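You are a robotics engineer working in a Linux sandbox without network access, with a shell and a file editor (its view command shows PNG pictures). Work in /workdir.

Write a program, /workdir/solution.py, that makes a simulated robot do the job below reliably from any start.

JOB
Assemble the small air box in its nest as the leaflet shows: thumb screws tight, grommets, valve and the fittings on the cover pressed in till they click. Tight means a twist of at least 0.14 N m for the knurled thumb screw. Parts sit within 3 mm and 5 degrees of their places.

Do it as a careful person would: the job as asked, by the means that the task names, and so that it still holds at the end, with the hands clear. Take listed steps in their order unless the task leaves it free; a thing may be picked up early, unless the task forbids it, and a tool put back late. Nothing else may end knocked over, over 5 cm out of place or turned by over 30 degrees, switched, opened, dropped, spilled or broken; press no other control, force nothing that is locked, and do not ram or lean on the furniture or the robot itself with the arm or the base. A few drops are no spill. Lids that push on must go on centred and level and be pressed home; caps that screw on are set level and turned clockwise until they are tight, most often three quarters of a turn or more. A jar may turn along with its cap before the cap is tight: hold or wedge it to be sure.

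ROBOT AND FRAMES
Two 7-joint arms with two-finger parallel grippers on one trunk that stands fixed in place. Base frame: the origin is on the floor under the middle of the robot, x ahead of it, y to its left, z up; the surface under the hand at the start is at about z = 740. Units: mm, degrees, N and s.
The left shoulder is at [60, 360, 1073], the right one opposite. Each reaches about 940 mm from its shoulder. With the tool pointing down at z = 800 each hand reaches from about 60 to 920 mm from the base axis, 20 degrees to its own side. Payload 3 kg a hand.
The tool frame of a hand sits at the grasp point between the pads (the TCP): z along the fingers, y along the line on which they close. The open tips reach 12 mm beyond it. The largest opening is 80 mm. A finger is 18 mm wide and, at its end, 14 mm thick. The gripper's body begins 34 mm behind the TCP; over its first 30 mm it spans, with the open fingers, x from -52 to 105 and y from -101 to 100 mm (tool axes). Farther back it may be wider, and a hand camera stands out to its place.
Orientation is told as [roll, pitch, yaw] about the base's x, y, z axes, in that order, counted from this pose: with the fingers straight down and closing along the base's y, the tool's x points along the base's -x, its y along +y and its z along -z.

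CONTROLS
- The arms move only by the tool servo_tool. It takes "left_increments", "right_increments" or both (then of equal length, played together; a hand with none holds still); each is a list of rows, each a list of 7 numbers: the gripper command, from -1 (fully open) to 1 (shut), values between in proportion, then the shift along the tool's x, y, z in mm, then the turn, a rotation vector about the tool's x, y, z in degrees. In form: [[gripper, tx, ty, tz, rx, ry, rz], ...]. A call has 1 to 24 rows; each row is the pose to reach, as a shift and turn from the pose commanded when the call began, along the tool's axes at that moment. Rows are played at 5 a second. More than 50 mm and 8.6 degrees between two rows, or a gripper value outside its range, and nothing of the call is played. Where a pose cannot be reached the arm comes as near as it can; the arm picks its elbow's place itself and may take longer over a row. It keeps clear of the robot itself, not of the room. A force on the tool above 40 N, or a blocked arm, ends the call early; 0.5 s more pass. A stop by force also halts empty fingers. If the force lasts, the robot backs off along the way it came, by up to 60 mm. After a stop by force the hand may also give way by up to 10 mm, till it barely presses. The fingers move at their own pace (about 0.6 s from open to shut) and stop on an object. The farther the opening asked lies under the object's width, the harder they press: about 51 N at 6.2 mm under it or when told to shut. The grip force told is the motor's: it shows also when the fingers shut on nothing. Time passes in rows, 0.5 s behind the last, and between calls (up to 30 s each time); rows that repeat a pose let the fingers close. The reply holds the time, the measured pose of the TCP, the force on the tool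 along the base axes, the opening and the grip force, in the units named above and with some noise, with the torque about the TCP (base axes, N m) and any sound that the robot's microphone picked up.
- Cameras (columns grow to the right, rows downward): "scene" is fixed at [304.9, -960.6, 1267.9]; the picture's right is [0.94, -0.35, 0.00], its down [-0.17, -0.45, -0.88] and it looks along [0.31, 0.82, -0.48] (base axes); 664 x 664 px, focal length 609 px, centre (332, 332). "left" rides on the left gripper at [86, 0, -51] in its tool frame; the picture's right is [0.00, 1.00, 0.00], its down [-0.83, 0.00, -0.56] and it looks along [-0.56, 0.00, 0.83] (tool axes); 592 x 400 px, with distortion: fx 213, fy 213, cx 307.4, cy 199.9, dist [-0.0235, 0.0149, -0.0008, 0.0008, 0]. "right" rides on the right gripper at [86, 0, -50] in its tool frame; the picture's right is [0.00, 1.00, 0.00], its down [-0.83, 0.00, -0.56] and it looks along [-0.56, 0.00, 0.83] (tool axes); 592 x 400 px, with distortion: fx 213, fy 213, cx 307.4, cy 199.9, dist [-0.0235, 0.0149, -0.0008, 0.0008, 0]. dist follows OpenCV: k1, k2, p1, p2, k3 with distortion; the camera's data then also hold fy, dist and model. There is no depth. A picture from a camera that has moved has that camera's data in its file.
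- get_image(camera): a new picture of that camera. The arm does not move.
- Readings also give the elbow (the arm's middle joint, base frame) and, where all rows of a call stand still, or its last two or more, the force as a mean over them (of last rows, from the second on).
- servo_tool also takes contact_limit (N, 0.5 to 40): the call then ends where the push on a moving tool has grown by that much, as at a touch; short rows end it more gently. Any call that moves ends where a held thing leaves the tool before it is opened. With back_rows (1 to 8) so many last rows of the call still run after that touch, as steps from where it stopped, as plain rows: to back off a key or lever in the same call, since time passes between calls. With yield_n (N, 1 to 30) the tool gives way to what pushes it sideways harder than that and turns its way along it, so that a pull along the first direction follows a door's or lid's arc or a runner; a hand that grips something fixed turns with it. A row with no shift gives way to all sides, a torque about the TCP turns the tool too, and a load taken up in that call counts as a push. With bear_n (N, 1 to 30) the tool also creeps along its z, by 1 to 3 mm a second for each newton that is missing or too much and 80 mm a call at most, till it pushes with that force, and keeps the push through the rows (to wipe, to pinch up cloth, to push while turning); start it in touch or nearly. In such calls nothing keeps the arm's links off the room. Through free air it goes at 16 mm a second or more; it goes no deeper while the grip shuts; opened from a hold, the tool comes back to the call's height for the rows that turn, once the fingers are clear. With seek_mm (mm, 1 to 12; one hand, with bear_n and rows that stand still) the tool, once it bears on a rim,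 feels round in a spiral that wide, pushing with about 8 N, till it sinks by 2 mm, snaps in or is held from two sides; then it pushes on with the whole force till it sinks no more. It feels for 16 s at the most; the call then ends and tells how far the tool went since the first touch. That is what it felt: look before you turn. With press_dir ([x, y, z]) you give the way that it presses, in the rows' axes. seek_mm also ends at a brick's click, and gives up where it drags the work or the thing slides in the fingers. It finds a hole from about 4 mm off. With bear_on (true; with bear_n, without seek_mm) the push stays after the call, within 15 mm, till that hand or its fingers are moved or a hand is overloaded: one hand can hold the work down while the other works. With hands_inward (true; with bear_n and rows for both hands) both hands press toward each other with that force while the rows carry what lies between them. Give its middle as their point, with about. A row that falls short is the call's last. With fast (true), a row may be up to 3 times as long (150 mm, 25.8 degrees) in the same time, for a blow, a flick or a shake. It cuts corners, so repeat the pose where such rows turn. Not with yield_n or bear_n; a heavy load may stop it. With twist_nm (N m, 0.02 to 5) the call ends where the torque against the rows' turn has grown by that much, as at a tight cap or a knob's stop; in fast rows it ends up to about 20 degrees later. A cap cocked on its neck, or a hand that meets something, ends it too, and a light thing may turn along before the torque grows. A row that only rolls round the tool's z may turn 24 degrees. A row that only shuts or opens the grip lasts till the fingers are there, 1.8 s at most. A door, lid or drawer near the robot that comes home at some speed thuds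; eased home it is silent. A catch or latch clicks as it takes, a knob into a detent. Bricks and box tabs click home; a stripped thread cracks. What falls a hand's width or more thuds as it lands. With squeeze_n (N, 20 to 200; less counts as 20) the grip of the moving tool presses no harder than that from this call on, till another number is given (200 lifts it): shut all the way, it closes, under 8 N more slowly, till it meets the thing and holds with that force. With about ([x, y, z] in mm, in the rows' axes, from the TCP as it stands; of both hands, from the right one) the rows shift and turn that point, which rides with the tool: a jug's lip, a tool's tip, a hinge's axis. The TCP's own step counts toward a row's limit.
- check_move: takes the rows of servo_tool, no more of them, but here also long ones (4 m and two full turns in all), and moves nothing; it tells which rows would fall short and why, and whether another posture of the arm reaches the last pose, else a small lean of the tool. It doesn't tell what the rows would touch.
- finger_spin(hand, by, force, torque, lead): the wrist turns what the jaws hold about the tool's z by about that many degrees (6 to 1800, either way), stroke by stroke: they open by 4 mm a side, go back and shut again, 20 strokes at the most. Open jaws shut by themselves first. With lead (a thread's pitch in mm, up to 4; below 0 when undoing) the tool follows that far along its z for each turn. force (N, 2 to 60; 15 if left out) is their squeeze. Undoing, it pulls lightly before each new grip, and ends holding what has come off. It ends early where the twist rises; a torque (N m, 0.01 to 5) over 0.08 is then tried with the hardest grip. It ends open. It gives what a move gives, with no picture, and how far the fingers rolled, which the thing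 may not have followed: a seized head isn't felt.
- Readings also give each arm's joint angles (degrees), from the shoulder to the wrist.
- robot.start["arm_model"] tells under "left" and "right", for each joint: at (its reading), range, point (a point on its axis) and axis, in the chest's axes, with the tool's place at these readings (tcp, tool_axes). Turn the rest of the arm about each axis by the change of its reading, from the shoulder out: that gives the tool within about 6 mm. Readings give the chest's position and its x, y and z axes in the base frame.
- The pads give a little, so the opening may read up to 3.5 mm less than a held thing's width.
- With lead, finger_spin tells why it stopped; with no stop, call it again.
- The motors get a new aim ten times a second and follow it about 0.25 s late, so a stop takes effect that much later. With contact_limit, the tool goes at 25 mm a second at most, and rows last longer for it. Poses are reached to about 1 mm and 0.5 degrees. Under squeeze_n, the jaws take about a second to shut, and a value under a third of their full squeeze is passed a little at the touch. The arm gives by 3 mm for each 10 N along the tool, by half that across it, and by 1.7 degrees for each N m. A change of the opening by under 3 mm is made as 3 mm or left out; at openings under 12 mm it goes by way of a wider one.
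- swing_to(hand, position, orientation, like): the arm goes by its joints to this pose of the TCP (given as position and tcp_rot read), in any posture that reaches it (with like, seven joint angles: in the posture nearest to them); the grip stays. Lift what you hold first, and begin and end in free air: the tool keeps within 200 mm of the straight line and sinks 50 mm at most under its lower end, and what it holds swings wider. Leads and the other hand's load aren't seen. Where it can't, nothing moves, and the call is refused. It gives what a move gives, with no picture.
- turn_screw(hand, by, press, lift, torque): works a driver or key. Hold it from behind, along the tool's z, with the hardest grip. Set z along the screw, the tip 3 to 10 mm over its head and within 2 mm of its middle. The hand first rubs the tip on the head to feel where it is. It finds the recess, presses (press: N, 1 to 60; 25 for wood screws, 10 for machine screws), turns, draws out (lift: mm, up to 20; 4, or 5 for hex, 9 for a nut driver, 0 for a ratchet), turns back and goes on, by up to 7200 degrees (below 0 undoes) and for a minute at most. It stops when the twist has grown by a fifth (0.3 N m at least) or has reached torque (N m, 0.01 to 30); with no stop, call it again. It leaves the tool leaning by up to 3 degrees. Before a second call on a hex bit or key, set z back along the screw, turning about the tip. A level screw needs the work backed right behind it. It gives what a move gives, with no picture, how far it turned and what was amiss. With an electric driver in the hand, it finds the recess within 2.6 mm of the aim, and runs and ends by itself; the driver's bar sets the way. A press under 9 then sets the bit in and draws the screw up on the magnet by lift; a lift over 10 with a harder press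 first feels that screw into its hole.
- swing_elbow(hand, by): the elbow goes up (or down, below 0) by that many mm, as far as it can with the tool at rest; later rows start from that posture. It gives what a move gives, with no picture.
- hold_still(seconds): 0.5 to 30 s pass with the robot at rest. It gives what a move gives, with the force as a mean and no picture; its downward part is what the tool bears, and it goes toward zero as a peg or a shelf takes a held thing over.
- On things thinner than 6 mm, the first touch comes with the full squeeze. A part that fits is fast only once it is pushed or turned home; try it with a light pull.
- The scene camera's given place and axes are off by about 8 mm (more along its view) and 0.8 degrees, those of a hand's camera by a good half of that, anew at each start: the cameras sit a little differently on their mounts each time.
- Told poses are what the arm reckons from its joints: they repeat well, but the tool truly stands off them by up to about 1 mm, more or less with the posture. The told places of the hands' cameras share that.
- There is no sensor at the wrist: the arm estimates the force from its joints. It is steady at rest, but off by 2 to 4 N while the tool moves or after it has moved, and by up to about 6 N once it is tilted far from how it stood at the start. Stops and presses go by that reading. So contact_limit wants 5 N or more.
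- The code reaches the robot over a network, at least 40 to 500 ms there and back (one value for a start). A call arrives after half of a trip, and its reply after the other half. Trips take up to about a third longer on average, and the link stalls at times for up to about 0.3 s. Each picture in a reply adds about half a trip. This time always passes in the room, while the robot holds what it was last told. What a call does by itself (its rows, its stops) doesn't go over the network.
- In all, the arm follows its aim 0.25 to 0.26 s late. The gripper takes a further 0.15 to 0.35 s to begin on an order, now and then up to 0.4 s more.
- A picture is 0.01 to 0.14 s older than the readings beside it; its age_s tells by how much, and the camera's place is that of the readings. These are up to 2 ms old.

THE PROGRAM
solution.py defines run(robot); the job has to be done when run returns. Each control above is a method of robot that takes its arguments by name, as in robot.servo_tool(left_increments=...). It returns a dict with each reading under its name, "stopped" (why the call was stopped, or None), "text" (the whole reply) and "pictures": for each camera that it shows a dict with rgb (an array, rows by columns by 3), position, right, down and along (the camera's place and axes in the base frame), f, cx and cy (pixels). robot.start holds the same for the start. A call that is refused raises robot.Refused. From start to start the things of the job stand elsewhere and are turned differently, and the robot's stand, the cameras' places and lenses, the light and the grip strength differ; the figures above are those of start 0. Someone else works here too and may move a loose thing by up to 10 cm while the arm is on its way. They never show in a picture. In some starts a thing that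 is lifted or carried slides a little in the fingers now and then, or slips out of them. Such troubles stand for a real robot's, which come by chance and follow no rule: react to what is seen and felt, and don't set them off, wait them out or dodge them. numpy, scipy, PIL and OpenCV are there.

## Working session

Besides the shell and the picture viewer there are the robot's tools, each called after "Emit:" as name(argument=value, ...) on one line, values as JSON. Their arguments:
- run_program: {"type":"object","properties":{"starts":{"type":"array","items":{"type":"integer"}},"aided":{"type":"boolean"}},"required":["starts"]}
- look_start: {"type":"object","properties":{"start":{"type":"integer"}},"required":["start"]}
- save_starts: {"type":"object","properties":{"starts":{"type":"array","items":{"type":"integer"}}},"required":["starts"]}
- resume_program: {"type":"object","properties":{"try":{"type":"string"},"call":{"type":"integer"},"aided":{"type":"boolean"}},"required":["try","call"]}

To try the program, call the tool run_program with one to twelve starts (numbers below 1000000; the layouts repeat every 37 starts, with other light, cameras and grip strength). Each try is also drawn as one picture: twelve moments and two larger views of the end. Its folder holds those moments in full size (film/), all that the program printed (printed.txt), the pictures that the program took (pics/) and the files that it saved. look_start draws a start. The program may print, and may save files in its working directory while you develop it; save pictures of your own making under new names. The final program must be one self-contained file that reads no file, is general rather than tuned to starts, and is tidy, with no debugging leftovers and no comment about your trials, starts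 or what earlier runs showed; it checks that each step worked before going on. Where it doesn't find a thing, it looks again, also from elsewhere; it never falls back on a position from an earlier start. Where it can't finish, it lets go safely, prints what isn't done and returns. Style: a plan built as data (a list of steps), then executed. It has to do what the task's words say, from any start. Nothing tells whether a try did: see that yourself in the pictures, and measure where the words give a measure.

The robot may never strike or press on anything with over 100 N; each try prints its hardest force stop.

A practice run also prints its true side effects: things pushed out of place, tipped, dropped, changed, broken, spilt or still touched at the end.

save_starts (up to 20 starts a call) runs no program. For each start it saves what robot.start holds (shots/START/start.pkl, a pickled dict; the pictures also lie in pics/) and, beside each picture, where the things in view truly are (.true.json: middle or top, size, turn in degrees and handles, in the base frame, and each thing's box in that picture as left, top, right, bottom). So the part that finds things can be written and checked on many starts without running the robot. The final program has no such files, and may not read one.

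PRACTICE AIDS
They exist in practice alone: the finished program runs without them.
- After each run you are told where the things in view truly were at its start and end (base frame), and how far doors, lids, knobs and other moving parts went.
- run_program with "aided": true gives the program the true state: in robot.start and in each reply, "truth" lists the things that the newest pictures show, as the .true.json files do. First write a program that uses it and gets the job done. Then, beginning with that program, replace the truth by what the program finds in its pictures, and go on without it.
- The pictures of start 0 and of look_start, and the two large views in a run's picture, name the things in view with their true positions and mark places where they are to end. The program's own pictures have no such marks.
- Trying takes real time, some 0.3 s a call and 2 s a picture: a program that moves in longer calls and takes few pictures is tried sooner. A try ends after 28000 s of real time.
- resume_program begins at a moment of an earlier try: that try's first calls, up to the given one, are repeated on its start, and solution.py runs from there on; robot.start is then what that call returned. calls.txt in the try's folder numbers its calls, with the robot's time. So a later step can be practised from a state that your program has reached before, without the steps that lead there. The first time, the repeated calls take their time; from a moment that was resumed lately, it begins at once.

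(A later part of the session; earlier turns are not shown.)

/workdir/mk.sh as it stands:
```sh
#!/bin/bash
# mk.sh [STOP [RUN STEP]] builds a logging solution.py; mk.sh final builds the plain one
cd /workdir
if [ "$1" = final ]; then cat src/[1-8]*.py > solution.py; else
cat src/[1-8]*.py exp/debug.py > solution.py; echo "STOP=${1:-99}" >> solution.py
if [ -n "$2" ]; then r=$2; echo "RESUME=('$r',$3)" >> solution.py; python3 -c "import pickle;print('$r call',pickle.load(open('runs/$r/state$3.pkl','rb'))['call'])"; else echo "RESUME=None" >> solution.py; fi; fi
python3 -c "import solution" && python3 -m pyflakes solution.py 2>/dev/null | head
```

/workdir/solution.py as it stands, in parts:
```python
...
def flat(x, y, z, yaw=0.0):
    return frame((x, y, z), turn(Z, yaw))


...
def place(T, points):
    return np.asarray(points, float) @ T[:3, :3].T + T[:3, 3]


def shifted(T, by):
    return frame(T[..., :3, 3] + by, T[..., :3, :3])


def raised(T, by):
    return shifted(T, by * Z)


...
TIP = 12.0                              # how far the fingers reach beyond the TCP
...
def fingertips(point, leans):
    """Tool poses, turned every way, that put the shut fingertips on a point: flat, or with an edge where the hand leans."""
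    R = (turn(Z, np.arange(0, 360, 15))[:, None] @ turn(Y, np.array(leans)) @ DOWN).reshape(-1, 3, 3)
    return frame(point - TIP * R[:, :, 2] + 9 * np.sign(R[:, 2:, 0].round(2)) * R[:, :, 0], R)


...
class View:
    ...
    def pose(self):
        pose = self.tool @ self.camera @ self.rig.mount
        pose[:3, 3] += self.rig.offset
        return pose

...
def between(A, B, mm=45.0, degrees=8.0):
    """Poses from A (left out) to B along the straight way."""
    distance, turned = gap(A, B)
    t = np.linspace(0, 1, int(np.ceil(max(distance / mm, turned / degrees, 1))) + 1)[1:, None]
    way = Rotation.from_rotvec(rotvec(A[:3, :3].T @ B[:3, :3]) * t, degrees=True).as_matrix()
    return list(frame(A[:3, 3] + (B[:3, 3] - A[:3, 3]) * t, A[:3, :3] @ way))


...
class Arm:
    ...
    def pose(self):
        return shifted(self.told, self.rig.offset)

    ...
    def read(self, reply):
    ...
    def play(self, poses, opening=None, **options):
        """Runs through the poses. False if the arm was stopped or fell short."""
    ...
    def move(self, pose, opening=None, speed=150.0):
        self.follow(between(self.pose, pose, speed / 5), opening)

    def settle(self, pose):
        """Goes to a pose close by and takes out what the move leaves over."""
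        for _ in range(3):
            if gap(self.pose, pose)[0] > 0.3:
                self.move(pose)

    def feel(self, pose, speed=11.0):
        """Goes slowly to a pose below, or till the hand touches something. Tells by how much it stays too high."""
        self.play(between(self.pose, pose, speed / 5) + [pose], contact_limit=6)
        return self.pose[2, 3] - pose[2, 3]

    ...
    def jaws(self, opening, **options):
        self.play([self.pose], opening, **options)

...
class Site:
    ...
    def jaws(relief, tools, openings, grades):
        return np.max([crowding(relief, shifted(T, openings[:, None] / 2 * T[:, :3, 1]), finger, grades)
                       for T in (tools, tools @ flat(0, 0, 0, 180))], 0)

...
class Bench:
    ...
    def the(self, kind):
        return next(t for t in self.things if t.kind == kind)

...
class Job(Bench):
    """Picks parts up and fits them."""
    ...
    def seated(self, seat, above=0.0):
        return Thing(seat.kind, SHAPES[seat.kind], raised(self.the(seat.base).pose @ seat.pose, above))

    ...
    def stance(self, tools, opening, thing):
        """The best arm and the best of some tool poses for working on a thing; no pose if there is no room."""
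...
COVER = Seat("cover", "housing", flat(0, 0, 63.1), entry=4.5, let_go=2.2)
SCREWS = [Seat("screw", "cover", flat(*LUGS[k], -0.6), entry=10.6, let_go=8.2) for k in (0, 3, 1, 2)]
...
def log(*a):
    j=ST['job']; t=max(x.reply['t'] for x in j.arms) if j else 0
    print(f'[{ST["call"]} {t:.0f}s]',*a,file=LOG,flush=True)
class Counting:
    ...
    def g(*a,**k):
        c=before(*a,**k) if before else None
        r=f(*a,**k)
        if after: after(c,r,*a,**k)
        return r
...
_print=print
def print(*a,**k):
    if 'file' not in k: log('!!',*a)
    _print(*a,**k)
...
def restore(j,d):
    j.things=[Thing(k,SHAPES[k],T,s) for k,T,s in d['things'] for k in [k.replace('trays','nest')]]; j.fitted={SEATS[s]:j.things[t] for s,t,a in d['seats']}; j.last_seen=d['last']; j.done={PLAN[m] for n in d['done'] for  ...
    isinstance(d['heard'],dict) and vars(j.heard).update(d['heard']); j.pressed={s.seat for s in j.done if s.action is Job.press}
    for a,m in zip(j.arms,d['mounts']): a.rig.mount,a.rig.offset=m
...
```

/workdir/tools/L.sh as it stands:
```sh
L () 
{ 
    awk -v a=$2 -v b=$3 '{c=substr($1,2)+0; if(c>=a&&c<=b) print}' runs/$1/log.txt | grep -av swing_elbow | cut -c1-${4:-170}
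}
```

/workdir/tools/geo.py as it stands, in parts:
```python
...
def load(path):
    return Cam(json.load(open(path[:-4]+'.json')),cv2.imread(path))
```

```bash
cd /workdir; ls exp; grep -n "^40[4-9] \|^41[01] " runs/074_start177/calls.txt; grep -n "^33[2-8] " runs/074_start171/calls.txt
```

```text
base.py
debug.py
e1.py
e2.py
e50.py
head.py
head2.py
j1.py
j2.py
j3.py
j4.py
j5.py
j6.py
j7.py
j8.py
j9.py
k0.py
k1.py
pop.py
survey.py
x.py
404:404 591.4 s servo_tool
405:405 592.4 s servo_tool
406:406 594.4 s servo_tool
407:407 596.3 s servo_tool
408:408 597.5 s servo_tool
409:409 598.6 s servo_tool
410:410 598.7 s get_image
411:411 598.8 s get_image
332:332 525.1 s servo_tool
333:333 526.2 s servo_tool
334:334 528.2 s servo_tool
335:335 529.4 s servo_tool
336:336 530.7 s servo_tool
337:337 530.8 s get_image
338:338 531.0 s get_image
```

```bash
cd /workdir && grep -a "way " runs/074_start177/log.txt | sed -n 1,12p | cut -c1-150; cat > exp/rel.py <<'E'
def run(robot):
    mode=open('/workdir/exp/mode.txt').read().split()
    r=robot.start; side='left' if r['left_finger_force']>5 else 'right'
    def go(o,rows=((0,0,0),),**k):
        r=robot.servo_tool(**{side+'_increments':[[1-o/40,*x,0,0,0] for x in rows]},**k)
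        print(o,k,r['t'],r[side+'_position'],r[side+'_force'],r[side+'_gripper_width'],r[side+'_finger_force'],r.get('heard'),r.get('stopped'))
        return r
    def truth():
        t=robot.get_image(camera=side)['truth']; t=t['things'] if isinstance(t,dict) else t
        print([(x['name'][-7:],x['centre'],x.get('tilt')) for x in t if 'bush' in x['name'] or 'grom' in x['name'] or 'screw' in x['name']])
    print(side,r[side+'_position'],r[side+'_tcp_rot'],r[side+'_force'],r[side+'_gripper_width'],r[side+'_finger_force'])
    for m in mode:
        if m[0]=='w': r=robot.hold_still(seconds=float(m[1:])); print('wait',r[side+'_force'],r.get('heard'))
        if m[0]=='o': go(float(m[1:]))
        if m[0]=='d': go(0,[(0,0,float(m[1:])*k/4) for k in (1,2,3,4,4)],contact_limit=6)
        if m[0]=='t': truth()
E
cp exp/rel.py solution.py; echo "o27.4 t" > exp/mode.txt
```

```text
[106 163s]   way L w22/36 d0y-90-d0y-90 t0H (0.1/0.1)
[180 263s]   way R w22/36 u7y-45-u8y90 t0H (0.3/0.3)
[233 343s]   way R w22/36 u0y105-u0y90 t0H (0.6/0.6)
[282 412s]   way R w13/27 u0y180-u0y105 t0H (0.3/0.3)
[331 491s]   way R w13/27 u0y135-u0y105 t0H (0.3/0.3)
[383 563s]   way R w13/27 d0y90-u0y105 t0H (0.8/0.8)
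[482 716s]   way L w22/36 d8y-19-u15y-60 t90 (0.9/1.0) > R w22/36 d30y120-u60y-90 t0H (0.7/3.3)
[513 798s]   way R w22/36 d29y120-u37y-90 t0H (0.5/1.0)
```

Emit:
resume_program(try="074_start177", call=407, aided=true)

```text
start 177: the program ran to its end; ended at 598 s after 2 calls; force stops 0; side effects: none; picture: runs/075_start177/film.png
truly, at the start (base frame, mm): water baffle middle [697.0, -282.0, 753.0], turned 0.0 degrees; support grid middle [675.0, 213.0, 744.0], turned -90.0 degrees; small filter element middle [474.0, 319.0, 758.0], turned -138.0 degrees; small air box cover middle [523.0, -299.0, 769.0], turned 180.0 degrees; brass bush middle [729.0, -205.0, 752.0], turned -37.0 degrees; brass bush middle [702.0, -122.0, 755.0], turned -90.0 degrees; brass bush middle [702.0, -170.0, 755.0], turned -90.0 degrees; flow straightener middle [634.0, -480.0, 753.0], turned -140.0 degrees; mounting grommet middle [476.0, 136.0, 749.0], turned 103.0 degrees; mounting grommet middle [771.0, 252.0, 749.0], turned 24.0 degrees; mounting grommet middle [579.0, 113.0, 749.0], turned 77.0 degrees; knurled thumb screw middle [748.0, 22.0, 765.0], turned -90.0 degrees; knurled thumb screw middle [748.0, -26.0, 765.0], turned -90.0 degrees; knurled thumb screw middle [770.0, 204.0, 748.0], turned 39.0 degrees; knurled thumb screw middle [790.0, -333.0, 753.0], turned -21.0 degrees; drain valve middle [446.0, -53.0, 749.0], turned 60.0 degrees
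truly, at the end (base frame, mm): water baffle middle [697.0, -282.0, 753.0], turned 0.0 degrees; support grid middle [675.0, 213.0, 744.0], turned -90.0 degrees; small filter element middle [474.0, 319.0, 758.0], turned -138.0 degrees; small air box cover middle [523.0, -299.0, 769.0], turned 180.0 degrees; brass bush middle [594.0, -168.0, 771.0], turned -75.0 degrees; brass bush middle [469.0, -132.0, 746.0], turned -100.0 degrees; brass bush middle [526.0, 68.0, 771.0], turned 165.0 degrees; flow straightener middle [634.0, -480.0, 753.0], turned -140.0 degrees; mounting grommet middle [444.0, -126.0, 749.0], turned 81.0 degrees; mounting grommet middle [526.0, 68.0, 766.0], turned 22.0 degrees; mounting grommet middle [594.0, -168.0, 766.0], turned 67.0 degrees; knurled thumb screw middle [748.0, 22.0, 765.0], turned -90.0 degrees; knurled thumb screw middle [748.0, -26.0, 765.0], turned -90.0 degrees; knurled thumb screw middle [770.0, 204.0, 748.0], turned 39.0 degrees; knurled thumb screw middle [790.0, -333.0, 753.0], turned -21.0 degrees; drain valve middle [446.0, -53.0, 749.0], turned 60.0 degrees
right [595.6, -172.4, 795.5] [-0.4, 0.0, 105.4] [0.1, -1.3, 2.1] 12.6 28.4
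27.4 {} 597.5 [595.7, -172.5, 795.6] [0.1, -1.2, 2.0] 27.8 0.0 pop None
[('ss bush', [594.0, -168.0, 771.0], 0), ('ss bush', [469.0, -132.0, 746.0], 80), ('ss bush', [526.0, 68.0, 771.0], 0), ('grommet', [444.0, -126.0, 749.0], 63), ('grommet', [526.0, 68.0, 766.0], 0), ('grommet', [594.0, -168.0, 766.0], 0), ('b screw', [748.0, 22.0, 765.0], 0), ('b screw', [748.0, -26.0, 765.0], 0), ('b screw', [770.0, 204.0, 748.0], 75), ('b screw', [790.0, -333.0, 753.0], 96)]
```

```bash
cd /workdir; echo "w2 t o27.4 t" > exp/mode.txt
```

```text
(no output)
```

Emit:
resume_program(try="074_start177", call=407, aided=true)

```text
start 177: the program ran to its end; ended at 600 s after 4 calls; force stops 0; side effects: none; picture: runs/076_start177/film.png
truly, at the start (base frame, mm): water baffle middle [697.0, -282.0, 753.0], turned 0.0 degrees; support grid middle [675.0, 213.0, 744.0], turned -90.0 degrees; small filter element middle [474.0, 319.0, 758.0], turned -138.0 degrees; small air box cover middle [523.0, -299.0, 769.0], turned 180.0 degrees; brass bush middle [729.0, -205.0, 752.0], turned -37.0 degrees; brass bush middle [702.0, -122.0, 755.0], turned -90.0 degrees; brass bush middle [702.0, -170.0, 755.0], turned -90.0 degrees; flow straightener middle [634.0, -480.0, 753.0], turned -140.0 degrees; mounting grommet middle [476.0, 136.0, 749.0], turned 103.0 degrees; mounting grommet middle [771.0, 252.0, 749.0], turned 24.0 degrees; mounting grommet middle [579.0, 113.0, 749.0], turned 77.0 degrees; knurled thumb screw middle [748.0, 22.0, 765.0], turned -90.0 degrees; knurled thumb screw middle [748.0, -26.0, 765.0], turned -90.0 degrees; knurled thumb screw middle [770.0, 204.0, 748.0], turned 39.0 degrees; knurled thumb screw middle [790.0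, -333.0, 753.0], turned -21.0 degrees; drain valve middle [446.0, -53.0, 749.0], turned 60.0 degrees
truly, at the end (base frame, mm): water baffle middle [697.0, -282.0, 753.0], turned 0.0 degrees; support grid middle [675.0, 213.0, 744.0], turned -90.0 degrees; small filter element middle [474.0, 319.0, 758.0], turned -138.0 degrees; small air box cover middle [523.0, -299.0, 769.0], turned 180.0 degrees; brass bush middle [595.0, -168.0, 771.0], turned -22.0 degrees; brass bush middle [527.0, -168.0, 771.0], turned -135.0 degrees; brass bush middle [526.0, 68.0, 771.0], turned 166.0 degrees; flow straightener middle [634.0, -480.0, 753.0], turned -140.0 degrees; mounting grommet middle [527.0, -168.0, 766.0], turned 67.0 degrees; mounting grommet middle [525.0, 68.0, 766.0], turned 22.0 degrees; mounting grommet middle [595.0, -168.0, 766.0], turned 67.0 degrees; knurled thumb screw middle [748.0, 22.0, 765.0], turned -90.0 degrees; knurled thumb screw middle [748.0, -26.0, 765.0], turned -90.0 degrees; knurled thumb screw middle [770.0, 204.0, 748.0], turned 39.0 degrees; knurled thumb screw middle [790.0, -333.0, 753.0], turned -21.0 degrees; drain valve middle [446.0, -53.0, 749.0], turned 60.0 degrees
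right [595.6, -172.4, 795.5] [-0.4, 0.0, 105.4] [0.1, -1.3, 2.1] 12.6 28.4
wait [0.2, -1.4, 1.9] None
[('ss bush', [595.0, -168.0, 780.0], 1), ('ss bush', [527.0, -168.0, 771.0], 0), ('ss bush', [526.0, 68.0, 771.0], 0), ('grommet', [527.0, -168.0, 766.0], 0), ('grommet', [525.0, 68.0, 766.0], 0), ('grommet', [595.0, -168.0, 766.0], 0), ('b screw', [748.0, 22.0, 765.0], 0), ('b screw', [748.0, -26.0, 765.0], 0), ('b screw', [770.0, 204.0, 748.0], 75), ('b screw', [790.0, -333.0, 753.0], 96)]
27.4 {} 600.1 [595.7, -172.4, 795.7] [0.1, -1.3, 2.3] 27.8 0.0 None None
[('ss bush', [595.0, -168.0, 771.0], 0), ('ss bush', [527.0, -168.0, 771.0], 0), ('ss bush', [526.0, 68.0, 771.0], 0), ('grommet', [527.0, -168.0, 766.0], 0), ('grommet', [525.0, 68.0, 766.0], 0), ('grommet', [595.0, -168.0, 766.0], 0), ('b screw', [748.0, 22.0, 765.0], 0), ('b screw', [748.0, -26.0, 765.0], 0), ('b screw', [770.0, 204.0, 748.0], 75), ('b screw', [790.0, -333.0, 753.0], 96)]
```

```bash
cd /workdir; echo "d7 t o27.4 t" > exp/mode.txt
```

```text
(no output)
```

Emit:
resume_program(try="074_start177", call=407, aided=true)

```text
start 177: the program ran to its end; ended at 599 s after 4 calls; force stops 0; side effects: none; picture: runs/077_start177/film.png
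truly, at the start (base frame, mm): water baffle middle [697.0, -282.0, 753.0], turned 0.0 degrees; support grid middle [675.0, 213.0, 744.0], turned -90.0 degrees; small filter element middle [474.0, 319.0, 758.0], turned -138.0 degrees; small air box cover middle [523.0, -299.0, 769.0], turned 180.0 degrees; brass bush middle [729.0, -205.0, 752.0], turned -37.0 degrees; brass bush middle [702.0, -122.0, 755.0], turned -90.0 degrees; brass bush middle [702.0, -170.0, 755.0], turned -90.0 degrees; flow straightener middle [634.0, -480.0, 753.0], turned -140.0 degrees; mounting grommet middle [476.0, 136.0, 749.0], turned 103.0 degrees; mounting grommet middle [771.0, 252.0, 749.0], turned 24.0 degrees; mounting grommet middle [579.0, 113.0, 749.0], turned 77.0 degrees; knurled thumb screw middle [748.0, 22.0, 765.0], turned -90.0 degrees; knurled thumb screw middle [748.0, -26.0, 765.0], turned -90.0 degrees; knurled thumb screw middle [770.0, 204.0, 748.0], turned 39.0 degrees; knurled thumb screw middle [790.0, -333.0, 753.0], turned -21.0 degrees; drain valve middle [446.0, -53.0, 749.0], turned 60.0 degrees
truly, at the end (base frame, mm): water baffle middle [697.0, -282.0, 753.0], turned 0.0 degrees; support grid middle [675.0, 213.0, 744.0], turned -90.0 degrees; small filter element middle [474.0, 319.0, 758.0], turned -138.0 degrees; small air box cover middle [523.0, -299.0, 769.0], turned 180.0 degrees; brass bush middle [595.0, -167.0, 771.0], turned -22.0 degrees; brass bush middle [527.0, -168.0, 771.0], turned -135.0 degrees; brass bush middle [526.0, 68.0, 771.0], turned 166.0 degrees; flow straightener middle [634.0, -480.0, 753.0], turned -140.0 degrees; mounting grommet middle [527.0, -168.0, 766.0], turned 67.0 degrees; mounting grommet middle [525.0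, 68.0, 766.0], turned 22.0 degrees; mounting grommet middle [595.0, -168.0, 766.0], turned 67.0 degrees; knurled thumb screw middle [748.0, 22.0, 765.0], turned -90.0 degrees; knurled thumb screw middle [748.0, -26.0, 765.0], turned -90.0 degrees; knurled thumb screw middle [770.0, 204.0, 748.0], turned 39.0 degrees; knurled thumb screw middle [790.0, -333.0, 753.0], turned -21.0 degrees; drain valve middle [446.0, -53.0, 749.0], turned 60.0 degrees
right [595.6, -172.4, 795.5] [-0.4, 0.0, 105.4] [0.1, -1.3, 2.1] 12.6 28.4
0 {'contact_limit': 6} 597.9 [595.7, -172.2, 788.0] [-0.6, -0.8, 1.9] 12.6 27.9 None None
[('ss bush', [595.0, -167.0, 772.0], 1), ('ss bush', [527.0, -168.0, 771.0], 0), ('ss bush', [526.0, 68.0, 771.0], 0), ('grommet', [527.0, -168.0, 766.0], 0), ('grommet', [525.0, 68.0, 766.0], 0), ('grommet', [595.0, -168.0, 766.0], 0), ('b screw', [748.0, 22.0, 765.0], 0), ('b screw', [748.0, -26.0, 765.0], 0), ('b screw', [770.0, 204.0, 748.0], 75), ('b screw', [790.0, -333.0, 753.0], 96)]
27.4 {} 599.1 [595.8, -172.2, 788.1] [-0.5, -0.4, 2.0] 27.8 0.0 None None
[('ss bush', [595.0, -167.0, 771.0], 0), ('ss bush', [527.0, -168.0, 771.0], 0), ('ss bush', [526.0, 68.0, 771.0], 0), ('grommet', [527.0, -168.0, 766.0], 0), ('grommet', [525.0, 68.0, 766.0], 0), ('grommet', [595.0, -168.0, 766.0], 0), ('b screw', [748.0, 22.0, 765.0], 0), ('b screw', [748.0, -26.0, 765.0], 0), ('b screw', [770.0, 204.0, 748.0], 75), ('b screw', [790.0, -333.0, 753.0], 96)]
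```

```bash
cd /workdir; cat > exp/rel2.py <<'E'
import numpy as np
def run(robot):
    N,H=[float(x) for x in open('/workdir/exp/mode.txt').read().split()]
    rng=np.random.default_rng(1); side='right'; L=open('log.txt','w')
    def go(o,rows=((0,0,0),),**k):
        return robot.servo_tool(**{side+'_increments':[[1-o/40,*x,0,0,0] for x in rows]},**k)
    def truth():
        t=robot.get_image(camera=side)['truth']; t=t['things'] if isinstance(t,dict) else t
        return [(*[int(c) for c in x['centre']],int(x['yaw'])) for x in sorted(t,key=lambda x:x['name']) if 'bush' in x['name']]
    go(0,[(0,0,4),(0,0,8),(0,0,8)]); go(27.4)
    for n in range(int(N)):
        go(16.6); go(13.2); go(0,squeeze_n=30)
        d=rng.uniform(-.8,.8,2); up=H-1
        go(0,[(0,0,-up/2),(*d,-up),(*d,-up)],contact_limit=6)
        r=go(27.4); print(n,d.round(1),r.get('heard'),truth(),file=L,flush=True)
        go(27.4,[(*-d,up),(*-d,up)])
E
cp exp/rel2.py solution.py; echo "36 9" > exp/mode.txt
```

```text
(no output)
```

Emit:
resume_program(try="074_start177", call=407, aided=true)

```text
start 177: the program ran to its end; ended at 853 s after 254 calls; force stops 0; side effects: none; picture: runs/078_start177/film.png
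truly, at the start (base frame, mm): water baffle middle [697.0, -282.0, 753.0], turned 0.0 degrees; support grid middle [675.0, 213.0, 744.0], turned -90.0 degrees; small filter element middle [474.0, 319.0, 758.0], turned -138.0 degrees; small air box cover middle [523.0, -299.0, 769.0], turned 180.0 degrees; brass bush middle [729.0, -205.0, 752.0], turned -37.0 degrees; brass bush middle [702.0, -122.0, 755.0], turned -90.0 degrees; brass bush middle [702.0, -170.0, 755.0], turned -90.0 degrees; flow straightener middle [634.0, -480.0, 753.0], turned -140.0 degrees; mounting grommet middle [476.0, 136.0, 749.0], turned 103.0 degrees; mounting grommet middle [771.0, 252.0, 749.0], turned 24.0 degrees; mounting grommet middle [579.0, 113.0, 749.0], turned 77.0 degrees; knurled thumb screw middle [748.0, 22.0, 765.0], turned -90.0 degrees; knurled thumb screw middle [748.0, -26.0, 765.0], turned -90.0 degrees; knurled thumb screw middle [770.0, 204.0, 748.0], turned 39.0 degrees; knurled thumb screw middle [790.0, -333.0, 753.0], turned -21.0 degrees; drain valve middle [446.0, -53.0, 749.0], turned 60.0 degrees
truly, at the end (base frame, mm): water baffle middle [697.0, -282.0, 753.0], turned 0.0 degrees; support grid middle [675.0, 213.0, 744.0], turned -90.0 degrees; small filter element middle [474.0, 319.0, 758.0], turned -138.0 degrees; small air box cover middle [523.0, -299.0, 769.0], turned 180.0 degrees; brass bush middle [594.0, -167.0, 771.0], turned 60.0 degrees; brass bush middle [526.0, -153.0, 776.0], turned 11.0 degrees; brass bush middle [533.0, 54.0, 776.0], turned -175.0 degrees; flow straightener middle [634.0, -480.0, 753.0], turned -140.0 degrees; mounting grommet middle [526.0, -160.0, 777.0], turned -3.0 degrees; mounting grommet middle [532.0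, 61.0, 776.0], turned 2.0 degrees; mounting grommet middle [594.0, -168.0, 766.0], turned 67.0 degrees; knurled thumb screw middle [748.0, 22.0, 765.0], turned -90.0 degrees; knurled thumb screw middle [748.0, -26.0, 765.0], turned -90.0 degrees; knurled thumb screw middle [770.0, 204.0, 748.0], turned 39.0 degrees; knurled thumb screw middle [790.0, -333.0, 753.0], turned -21.0 degrees; drain valve middle [446.0, -53.0, 749.0], turned 60.0 degrees
```

```bash
cd /workdir; cat runs/078_start177/log.txt
```

```text
0 [0.  0.7] None [(594, -168, 771, -25), (526, -168, 771, -136), (533, 54, 777, -176)]
1 [-0.6  0.7] None [(594, -168, 771, -32), (526, -168, 771, -136), (533, 54, 777, -176)]
2 [-0.3 -0.1] None [(595, -167, 771, -29), (527, -168, 771, -136), (533, 54, 777, -176)]
3 [ 0.5 -0.1] None [(595, -168, 771, -29), (526, -168, 771, -136), (533, 54, 777, -176)]
4 [ 0.1 -0.8] None [(595, -168, 771, -29), (527, -168, 771, -136), (533, 54, 777, -176)]
5 [0.4 0.1] None [(594, -168, 771, -29), (527, -168, 771, -136), (533, 54, 777, -176)]
6 [-0.3  0.5] None [(594, -168, 771, -29), (526, -168, 771, -136), (533, 54, 777, -176)]
7 [-0.3 -0.1] None [(594, -168, 771, -29), (526, -168, 771, -136), (533, 54, 777, -176)]
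8 [-0.6 -0.2] None [(594, -167, 771, -30), (526, -168, 771, -136), (533, 55, 777, -176)]
9 [-0.5 -0.4] None [(594, -168, 771, -29), (527, -168, 771, -136), (533, 55, 777, -176)]
10 [ 0.4 -0.4] None [(595, -168, 771, -31), (527, -168, 771, -136), (533, 54, 777, -176)]
11 [-0.   0.8] None [(593, -169, 771, -30), (526, -169, 771, -136), (533, 54, 777, -176)]
12 [0.7 0.4] None [(594, -169, 771, -30), (526, -169, 771, -136), (533, 54, 777, -176)]
13 [ 0.1 -0.4] None [(595, -169, 771, -30), (526, -169, 771, -136), (533, 54, 777, -176)]
14 [-0.5  0.8] None [(594, -169, 771, -30), (526, -169, 771, -136), (533, 54, 777, -176)]
15 [ 0.  -0.6] None [(594, -167, 771, -152), (526, -168, 771, 119), (533, 54, 776, -173)]
16 [0.2 0.4] None [(594, -167, 771, -152), (526, -168, 771, 119), (533, 54, 776, -174)]
17 [0.2 0.7] None [(594, -167, 771, -152), (526, -168, 771, 119), (533, 54, 776, -174)]
18 [-0.7  0. ] None [(594, -168, 771, -154), (526, -168, 771, 119), (533, 54, 776, -174)]
19 [-0.1 -0.7] None [(595, -168, 771, -150), (526, -168, 771, 119), (533, 54, 776, -174)]
20 [0.2 0.6] None [(594, -168, 771, -150), (526, -168, 771, 119), (533, 53, 776, -174)]
21 [ 0.1 -0.4] None [(595, -168, 771, -132), (526, -155, 776, 11), (532, 53, 776, -175)]
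22 [0.5 0. ] None [(594, -169, 771, -132), (526, -155, 776, 11), (532, 53, 776, -175)]
23 [0.  0.4] None [(594, -169, 771, -134), (526, -155, 776, 11), (532, 53, 776, -175)]
24 [-0.6  0.5] None [(594, -168, 771, -134), (526, -155, 776, 11), (532, 53, 776, -175)]
25 [0.3 0.5] None [(594, -169, 771, -134), (526, -155, 776, 11), (532, 53, 776, -175)]
26 [-0.5  0.5] None [(594, -168, 771, -134), (526, -154, 776, 11), (532, 53, 776, -175)]
27 [-0.5 -0.7] None [(594, -168, 771, -134), (526, -154, 776, 11), (532, 53, 776, -175)]
28 [0.6 0.6] None [(594, -168, 771, -134), (526, -154, 776, 11), (532, 53, 776, -175)]
29 [ 0.6 -0. ] None [(594, -168, 771, 79), (528, -154, 776, 13), (533, 53, 776, -175)]
30 [-0.4 -0.8] None [(595, -168, 771, 79), (528, -154, 776, 13), (533, 54, 776, -175)]
31 [0.2 0.4] None [(594, -168, 771, 79), (528, -154, 776, 13), (533, 54, 776, -174)]
32 [ 0.5 -0.3] None [(594, -168, 771, 79), (528, -154, 776, 13), (533, 53, 776, -174)]
33 [-0.5  0.2] None [(594, -168, 771, 80), (528, -153, 776, 13), (533, 54, 776, -174)]
34 [0.5 0.7] None [(594, -168, 771, 60), (526, -153, 776, 11), (533, 54, 776, -175)]
35 [-0.6 -0. ] None [(594, -167, 771, 60), (526, -153, 776, 11), (533, 54, 776, -175)]
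```

```bash
cd /workdir; cat > exp/rel2.py <<'E'
import numpy as np
def run(robot):
    N,H=[float(x) for x in open('/workdir/exp/mode.txt').read().split()]
    rng=np.random.default_rng(1); side='right'; L=open('log.txt','w'); last=[None]; cyc=[-1]
    def state(r):
        t=r.get('truth')
        if t is None: return None
        t=t['things'] if isinstance(t,dict) else t
        return [(*[int(c) for c in x['centre']],int(x['yaw'])) for x in sorted(t,key=lambda x:x['name']) if 'bush' in x['name']]
    def go(tag,o,rows=((0,0,0),),**k):
        r=robot.servo_tool(**{side+'_increments':[[1-o/40,*x,0,0,0] for x in rows]},**k)
        print(cyc[0],tag,r.get('heard'),r.get('stopped'),r[side+'_force'],r[side+'_gripper_width'],state(r),file=L,flush=True)
    robot.get_image(camera=side)
    go('down',0,[(0,0,4),(0,0,8),(0,0,8)]); go('open',27.4)
    for n in range(int(N)):
        cyc[0]=n
        go('g1',16.6); go('g2',13.2); go('g3',0,squeeze_n=30)
        d=rng.uniform(-.8,.8,2); up=H-1
        go('lift',0,[(0,0,-up/2),(*d,-up),(*d,-up)],contact_limit=6)
        go('open',27.4); print('pic',state(robot.get_image(camera=side)),file=L)
        go('down',27.4,[(*-d,up),(*-d,up)])
E
cp exp/rel2.py solution.py; echo "2 9" > exp/mode.txt
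```

```text
(no output)
```

Emit:
resume_program(try="074_start177", call=407, aided=true)

```text
start 177: the program ran to its end; ended at 613 s after 17 calls; force stops 0; side effects: none; picture: runs/079_start177/film.png
truly, at the start (base frame, mm): water baffle middle [697.0, -282.0, 753.0], turned 0.0 degrees; support grid middle [675.0, 213.0, 744.0], turned -90.0 degrees; small filter element middle [474.0, 319.0, 758.0], turned -138.0 degrees; small air box cover middle [523.0, -299.0, 769.0], turned 180.0 degrees; brass bush middle [729.0, -205.0, 752.0], turned -37.0 degrees; brass bush middle [702.0, -122.0, 755.0], turned -90.0 degrees; brass bush middle [702.0, -170.0, 755.0], turned -90.0 degrees; flow straightener middle [634.0, -480.0, 753.0], turned -140.0 degrees; mounting grommet middle [476.0, 136.0, 749.0], turned 103.0 degrees; mounting grommet middle [771.0, 252.0, 749.0], turned 24.0 degrees; mounting grommet middle [579.0, 113.0, 749.0], turned 77.0 degrees; knurled thumb screw middle [748.0, 22.0, 765.0], turned -90.0 degrees; knurled thumb screw middle [748.0, -26.0, 765.0], turned -90.0 degrees; knurled thumb screw middle [770.0, 204.0, 748.0], turned 39.0 degrees; knurled thumb screw middle [790.0, -333.0, 753.0], turned -21.0 degrees; drain valve middle [446.0, -53.0, 749.0], turned 60.0 degrees
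truly, at the end (base frame, mm): water baffle middle [697.0, -282.0, 753.0], turned 0.0 degrees; support grid middle [675.0, 213.0, 744.0], turned -90.0 degrees; small filter element middle [474.0, 319.0, 758.0], turned -138.0 degrees; small air box cover middle [523.0, -299.0, 769.0], turned 180.0 degrees; brass bush middle [594.0, -168.0, 771.0], turned -74.0 degrees; brass bush middle [526.0, -168.0, 771.0], turned 124.0 degrees; brass bush middle [526.0, 68.0, 771.0], turned 90.0 degrees; flow straightener middle [634.0, -480.0, 753.0], turned -140.0 degrees; mounting grommet middle [526.0, -168.0, 766.0], turned 67.0 degrees; mounting grommet middle [526.0, 68.0, 766.0], turned 22.0 degrees; mounting grommet middle [594.0, -168.0, 766.0], turned 67.0 degrees; knurled thumb screw middle [748.0, 22.0, 765.0], turned -90.0 degrees; knurled thumb screw middle [748.0, -26.0, 765.0], turned -90.0 degrees; knurled thumb screw middle [770.0, 204.0, 748.0], turned 39.0 degrees; knurled thumb screw middle [790.0, -333.0, 753.0], turned -21.0 degrees; drain valve middle [446.0, -53.0, 749.0], turned 60.0 degrees
```

```bash
cd /workdir; cat runs/079_start177/log.txt
```

```text
-1 down None None [-0.9, 0.0, 2.1] 12.6 [(595, -167, 772, -22), (527, -168, 771, -135), (526, 68, 771, 166)]
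-1 open None None [-1.1, -0.1, 2.1] 27.8 [(595, -168, 771, -22), (527, -168, 771, -135), (526, 68, 771, 166)]
0 g1 None None [-1.2, -0.2, 1.4] 16.6 [(595, -168, 771, -22), (527, -168, 771, -135), (526, 68, 771, 166)]
0 g2 None None [-1.2, -0.4, 1.0] 12.9 [(595, -167, 771, -22), (527, -168, 771, -135), (525, 68, 771, 166)]
0 g3 None None [-1.2, -0.3, 1.3] 12.9 [(595, -168, 771, -25), (527, -168, 771, -135), (525, 68, 771, 166)]
0 lift None None [-0.2, -0.6, -0.4] 12.9 [(593, -168, 779, -25), (526, -168, 771, -136), (526, 68, 771, 166)]
0 open None None [-0.5, -0.4, -0.3] 27.8 [(594, -168, 771, -74), (526, -168, 771, 124), (526, 68, 771, 90)]
pic [(594, -168, 771, -74), (526, -168, 771, 124), (526, 68, 771, 90)]
0 down None None [-0.8, 0.3, 2.2] 27.8 [(594, -168, 771, -74), (526, -168, 771, 124), (526, 68, 771, 90)]
1 g1 None None [-0.8, 0.3, 2.2] 16.6 [(594, -168, 771, -74), (526, -168, 771, 124), (526, 68, 771, 90)]
1 g2 None None [-0.9, 0.2, 2.1] 13.7 [(594, -168, 771, -74), (526, -168, 771, 124), (526, 68, 771, 90)]
1 g3 None None [-0.8, 0.2, 2.1] 12.9 [(594, -168, 771, -74), (526, -168, 771, 124), (526, 68, 771, 90)]
1 lift None None [-0.4, -0.2, 0.2] 12.9 [(593, -168, 778, -74), (526, -168, 771, 124), (526, 68, 771, 90)]
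1 open None None [-0.6, 0.1, 0.6] 27.8 [(594, -168, 771, -74), (526, -168, 771, 124), (526, 68, 771, 90)]
pic [(594, -168, 771, -74), (526, -168, 771, 124), (526, 68, 771, 90)]
1 down None None [-0.5, -0.8, 1.1] 27.8 [(594, -168, 771, -74), (526, -168, 771, 124), (526, 68, 771, 90)]
```

```bash
cd /workdir; cat > exp/rel2.py <<'E'
import numpy as np
def run(robot):
    N,*modes=open('/workdir/exp/mode.txt').read().split()
    rng=np.random.default_rng(2); side='right'; L=open('log.txt','w'); last=[None]; cyc=[-1]
    def state(r):
        t=r.get('truth'); t=t['things'] if isinstance(t,dict) else t
        return np.array([(*x['centre'],x['yaw']) for x in sorted(t,key=lambda x:x['name']) if 'bush' in x['name']])
    def go(tag,o,rows=((0,0,0),),**k):
        r=robot.servo_tool(**{side+'_increments':[[1-o/40,*x,0,0,0] for x in rows]},**k); s=state(r)
        if last[0] is not None and len(s)==len(last[0]):
            d=abs((s-last[0]+180)%360-180)[:,3]
            if d.max()>9 or r.get('heard'): print(cyc[0],tag,'JOLT',r.get('heard'),d,s[:,:3].tolist(),r[side+'_force'],file=L,flush=True)
        last[0]=s; return r
    robot.get_image(camera=side)
    go('down',0,[(0,0,4),(0,0,8),(0,0,8)]); go('open',27.4)
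    for n in range(int(N)):
        m=modes[n%len(modes)]; cyc[0]=(n,m)
        go('g1',16.6); go('g3',0,squeeze_n=30)
        d=rng.uniform(-.8,.8,2); up=float(m[1:])-1
        go('lift',0,[(0,0,-up/2),(*d,-up),(*d,-up)],contact_limit=6)
        if m[0]=='C': r=go('ease',13.6); n<4 and print(r['right_gripper_width'],r['right_finger_force'],state(r)[0],file=L)
        go('open',27.4)
        go('down',27.4,[(*-d,up)])
E
cp exp/rel2.py solution.py; echo "72 A1.5 C9" > exp/mode.txt
```

```text
(no output)
```

Emit:
resume_program(try="074_start177", call=407, aided=true)

```text
start 177: the program ran to its end; ended at 1051 s after 399 calls; force stops 0; side effects: none; picture: runs/080_start177/film.png
truly, at the start (base frame, mm): water baffle middle [697.0, -282.0, 753.0], turned 0.0 degrees; support grid middle [675.0, 213.0, 744.0], turned -90.0 degrees; small filter element middle [474.0, 319.0, 758.0], turned -138.0 degrees; small air box cover middle [523.0, -299.0, 769.0], turned 180.0 degrees; brass bush middle [729.0, -205.0, 752.0], turned -37.0 degrees; brass bush middle [702.0, -122.0, 755.0], turned -90.0 degrees; brass bush middle [702.0, -170.0, 755.0], turned -90.0 degrees; flow straightener middle [634.0, -480.0, 753.0], turned -140.0 degrees; mounting grommet middle [476.0, 136.0, 749.0], turned 103.0 degrees; mounting grommet middle [771.0, 252.0, 749.0], turned 24.0 degrees; mounting grommet middle [579.0, 113.0, 749.0], turned 77.0 degrees; knurled thumb screw middle [748.0, 22.0, 765.0], turned -90.0 degrees; knurled thumb screw middle [748.0, -26.0, 765.0], turned -90.0 degrees; knurled thumb screw middle [770.0, 204.0, 748.0], turned 39.0 degrees; knurled thumb screw middle [790.0, -333.0, 753.0], turned -21.0 degrees; drain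 valve middle [446.0, -53.0, 749.0], turned 60.0 degrees
truly, at the end (base frame, mm): water baffle middle [697.0, -282.0, 753.0], turned 0.0 degrees; support grid middle [675.0, 213.0, 744.0], turned -90.0 degrees; small filter element middle [474.0, 319.0, 758.0], turned -138.0 degrees; small air box cover middle [523.0, -299.0, 769.0], turned 180.0 degrees; brass bush middle [594.0, -169.0, 771.0], turned 121.0 degrees; brass bush middle [526.0, -169.0, 771.0], turned 69.0 degrees; brass bush middle [525.0, 68.0, 770.0], turned -137.0 degrees; flow straightener middle [634.0, -480.0, 753.0], turned -140.0 degrees; mounting grommet middle [526.0, -169.0, 766.0], turned 67.0 degrees; mounting grommet middle [525.0, 68.0, 766.0], turned 22.0 degrees; mounting grommet middle [594.0, -168.0, 766.0], turned 67.0 degrees; knurled thumb screw middle [748.0, 22.0, 765.0], turned -90.0 degrees; knurled thumb screw middle [748.0, -26.0, 765.0], turned -90.0 degrees; knurled thumb screw middle [770.0, 204.0, 748.0], turned 39.0 degrees; knurled thumb screw middle [790.0, -333.0, 753.0], turned -21.0 degrees; drain valve middle [446.0, -53.0, 749.0], turned 60.0 degrees
```

```bash
cd /workdir; cat runs/080_start177/log.txt
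```

```text
13.7 0.0 [ 595. -168.  771.  -25.]
13.7 0.0 [ 595. -168.  771.  -27.]
(9, 'C9') ease JOLT None [ 97. 118.  20.] [[594.0, -168.0, 771.0], [526.0, -168.0, 773.0], [526.0, 67.0, 771.0]] [0.3, 0.9, 1.0]
(9, 'C9') open JOLT pop [75. 48. 70.] [[594.0, -168.0, 771.0], [526.0, -168.0, 771.0], [528.0, 64.0, 770.0]] [0.5, 0.8, 1.0]
(9, 'C9') down JOLT snap [0. 0. 1.] [[594.0, -168.0, 771.0], [526.0, -168.0, 771.0], [528.0, 64.0, 770.0]] [0.4, 0.3, 1.5]
(10, 'A1.5') g3 JOLT None [ 1.  0. 24.] [[594.0, -168.0, 771.0], [526.0, -168.0, 771.0], [526.0, 69.0, 770.0]] [0.1, 0.6, 0.8]
(27, 'C9') g3 JOLT None [ 0. 30.  1.] [[594.0, -168.0, 771.0], [526.0, -168.0, 771.0], [526.0, 69.0, 770.0]] [0.0, -0.3, 1.9]
(37, 'C9') ease JOLT None [12.  1. 17.] [[594.0, -168.0, 771.0], [526.0, -169.0, 771.0], [526.0, 68.0, 770.0]] [-0.4, -0.6, 0.1]
(51, 'C9') ease JOLT None [22.  2.  1.] [[595.0, -168.0, 771.0], [526.0, -168.0, 771.0], [525.0, 69.0, 770.0]] [0.0, -1.1, 0.0]
```

```bash
cd /workdir; . tools/L.sh; L 074_start171 835 872; grep -n "^86[6-9] \|^87[01] " runs/074_start171/calls.txt; for s in 168 169 170 171 172 173 175 176; do grep -a -A12 "STEP 24 fit_part" runs/074_start$s/log.txt | grep -a "way\|STEP" | head -2 | cut -c1-110; done; cat > exp/rel3.py <<'E'

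def run(robot):
    exec(open('/workdir/exp/x.py').read(),globals()); experiment(robot)
E
cat > exp/x.py <<'E'
def experiment(robot):
    r=robot.start; side='left' if r['left_finger_force']>5 else 'right'
    show=lambda r:[(x['name'][-6:],x['centre'],x.get('tilt'),x['yaw']) for x in (r['truth']['things'] if isinstance(r['truth'],dict) else r['truth']) if x['name'][-5:] in('screw','cover',' bush')]
    _print(side,r[side+'_position'],r[side+'_tcp_rot'],r[side+'_force'],r[side+'_gripper_width'],show(r))
    for k in range(1):
        r=robot.servo_tool(**{side+'_increments':[[1-35.3/40,0,0,0,0,0,0]]}); _print(r.get('heard'),show(r))
E
./mk.sh; cat exp/rel3.py >> solution.py
```

```text
[837 1340s]   measured screw[746.  310.2 747.9] t75 s0.49 local [-160.6  185.9    7.9] moved 0.3 0 (was s0.47)
[837 1340s]   way L w21/29 d33r14y-28-u45y-150 t0H (2.5/3.1)
[845 1354s]     feel 0.4 z763.4 xy[-0.6  0. ] 
[847 1355s]      stopped: stopped in row 1 (left hand): the held thing left the tool; the commanded pose is now the measured one
[848 1357s]     grip True w20.3/21.3 gf40.3
[850 1359s]     load [-0.7  0.1 -0.2] [-0.1 -1.3  0.1] s0.69 w20.3 gf40.5
[850 1359s]   insert
[855 1372s]     load [-2.7 -0.5  1.8] [-0.3 -0.3 -0.1] s0.67 w20.3 gf39.8
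[855 1372s]     sighted cover [0.8 0.2 0.7] 0.0 s0.47 n1
[859 1376s]     load [-0.6  0.3  0. ] [ 0.  -0.8 -0.1] s0.68 w20.3 gf40.2
[859 1376s]     sighted cover [0.6 0.  0.6] 0.2 s0.47 n1
[863 1382s]     feel 0.1 z864.6 xy[-0.   0.3] 
[864 1383s]     feel 0.9 z858.5 xy[ 0.8 -0.5] 
[868 1386s]     load [-0.4  0.   0.2] [ 0.  -0.5 -0.4] s0.73 w20.3 gf40.4
[870 1388s]      heard thud, thud
[870 1389s]   released at [ 69.4 -76.2  70.1] tilt 1.1
[871 1389s]       truth insert bu z771y43 z771y74 z771y-80 gr 766 766 766 sc 484,220,822t0 638,80,822t0 co 561,150,832 ho 
[872 1389s]       truth  bu z771y43 z771y74 z771y-80 gr 766 766 766 sc 484,220,822t0 638,80,822t0 co 561,150,832 ho 
866:866 1385.3 s servo_tool
867:867 1386.5 s servo_tool
868:868 1386.6 s get_image
869:869 1388.0 s servo_tool
870:870 1389.2 s servo_tool
871:871 1389.3 s get_image
[950 1452s] STEP 24 fit_part screw try 1 cpu 178
[960 1472s]   way L w21/35 u8y-150-u7y165 t0H (0.1/0.1)
[796 1413s] STEP 24 fit_part screw try 1 cpu 159
[803 1428s]   way R w21/35 d0y45-d0y105 t0H (0.1/0.1)
[668 1313s] STEP 24 fit_part screw try 1 cpu 101
[675 1329s]   way R w21/35 d0y45-d0y45 t0H (0.1/0.1)
[696 1089s] STEP 24 fit_part screw try 1 cpu 98
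[702 1101s]   way L w21/35 d0y-45-d0y-0 t0H (0.1/0.1)
[1112 1903s] STEP 24 fit_part screw try 1 cpu 197
[1126 1932s]   way L w21/35 u15y-180-u15y-165 t0H (0.2/0.2)
[641 1026s] STEP 24 fit_part screw try 1 cpu 83
[649 1046s]   way L w21/35 d0y-45-d0y-90 t0H (0.1/0.1)
[1023 2126s] STEP 24 fit_part screw try 1 cpu 277
[1030 2141s]   way R w21/35 d7y34-u82y-75 t0H (0.3/2.3)
[882 1453s] STEP 24 fit_part screw try 1 cpu 173
[888 1463s]   way R w21/35 d15y45-d15y105 t0H (0.2/0.2)
```

```bash
cd /workdir && cat > exp/x.py <<'E'
def experiment(robot):
    N,*modes=open('/workdir/exp/mode.txt').read().split(); rng=np.random.default_rng(int(N))
    d=pickle.load(open('/workdir/runs/074_start171/state30.pkl','rb')); robot.start={**d['start'],**robot.start}
    S=dict(last=None,tag='',now=None)
    def things(r):
        t=r.get('truth'); return t['things'] if isinstance(t,dict) else t
    class R(Counting):
        def __getattr__(s,n):
            def f(**k):
                r=getattr(s.r,n)(**k); t=things(r)
                if t and S.get('at') is not None:
                    b=np.array([x['yaw'] for x in sorted(t,key=lambda x:x['name']+str(round(x['centre'][0],-2))+str(round(x['centre'][1],-2))) if 'bush' in x['name']])
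                    sc=min((x for x in t if 'screw' in x['name']),key=lambda x:np.linalg.norm(np.array(x['centre'])-S['at'])); co=[x['centre'] for x in t if 'cover' in x['name']]
                    S['now']=(sc['centre'],sc['yaw'],sc.get('tilt'),co)
                    j=abs((b-S['last']+180)%360-180) if S['last'] is not None and len(b)==len(S['last']) else b*0
                    if j.max(initial=0)>5 or r.get('heard'): log(S['tag'],'JOLT',r.get('heard'),j,S['now'])
                    S['last']=b
                return r
            return f
    job=Job(R(robot),Counter()); ST['job']=job; restore(job,d); arm=job.arms[0]; arm.asked=0
    rest=job.seated(SCREWS[2]); rest.pose=job.the('housing').pose@COVER.pose@SCREWS[2].pose; S['at']=rest.middle
    job.arms[0].robot.get_image(camera='scene'); log('start',S['now'],rest.middle,len(S['last']))
    S['tag']='first'; arm.play(between(arm.pose,raised(arm.pose,-float(modes[0])),2)+[raised(arm.pose,-float(modes[0]))],contact_limit=6); log(S['now']); arm.jaws(30); log('first',S['now'])
    if S['now'][0][2]>830 or S['now'][0][2]<815: return
    arm.move(raised(arm.pose,30))
    _,tool=job.stance(fingertips(place(rest.pose,(0,0,39-TIP)),[0]),32,rest); tool=shifted(tool,(0.6,0,0))
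    job.go(arm,raised(tool,30),32); arm.settle(raised(tool,20)); arm.feel(tool); log('over',arm.pose[:3,3],S['now'],arm.joints)
    for n in range(int(N)):
        m=modes[1+n%(len(modes)-1)]; H=float(m[1:]); S['tag']=f'{n} {m} grip'
        arm.jaws(24.5); arm.jaws(0,squeeze_n=40); g=S['now']
        S['tag']=f'{n} {m} lift'; up=[raised(tool,z)@flat(0,0,0,a) for z,a in ((0,-8),(.3,-30),(1,-50),(4,-50),(8,-50))]
        arm.play(up,contact_limit=6); l=S['now']
        aside=np.r_[rng.uniform(-.5,.5,2),0]; end=shifted(raised(tool,H),aside)
        arm.play([raised(tool,8)@flat(0,0,0,a) for a in (-45,-22,0)])
        S['tag']=f'{n} {m} lower'; arm.play(between(arm.pose,end,2.2)+[end],contact_limit=6); e=S['now']; F=arm.force
        S['tag']=f'{n} {m} open'; arm.jaws(32); o=S['now']
        log(n,m,'grip',g[0],'lifted',l[0][2],l[3][0][2],'let go',e[0],F,'then',o[:3])
        if abs(o[0][2]-824)>4: break
        S['tag']=f'{n} {m} down'; arm.play([tool])
E
echo "3 5 A8 A3 A0.5" > exp/mode.txt; ./mk.sh; cat exp/rel3.py >> solution.py
```

```text
(no output)
```

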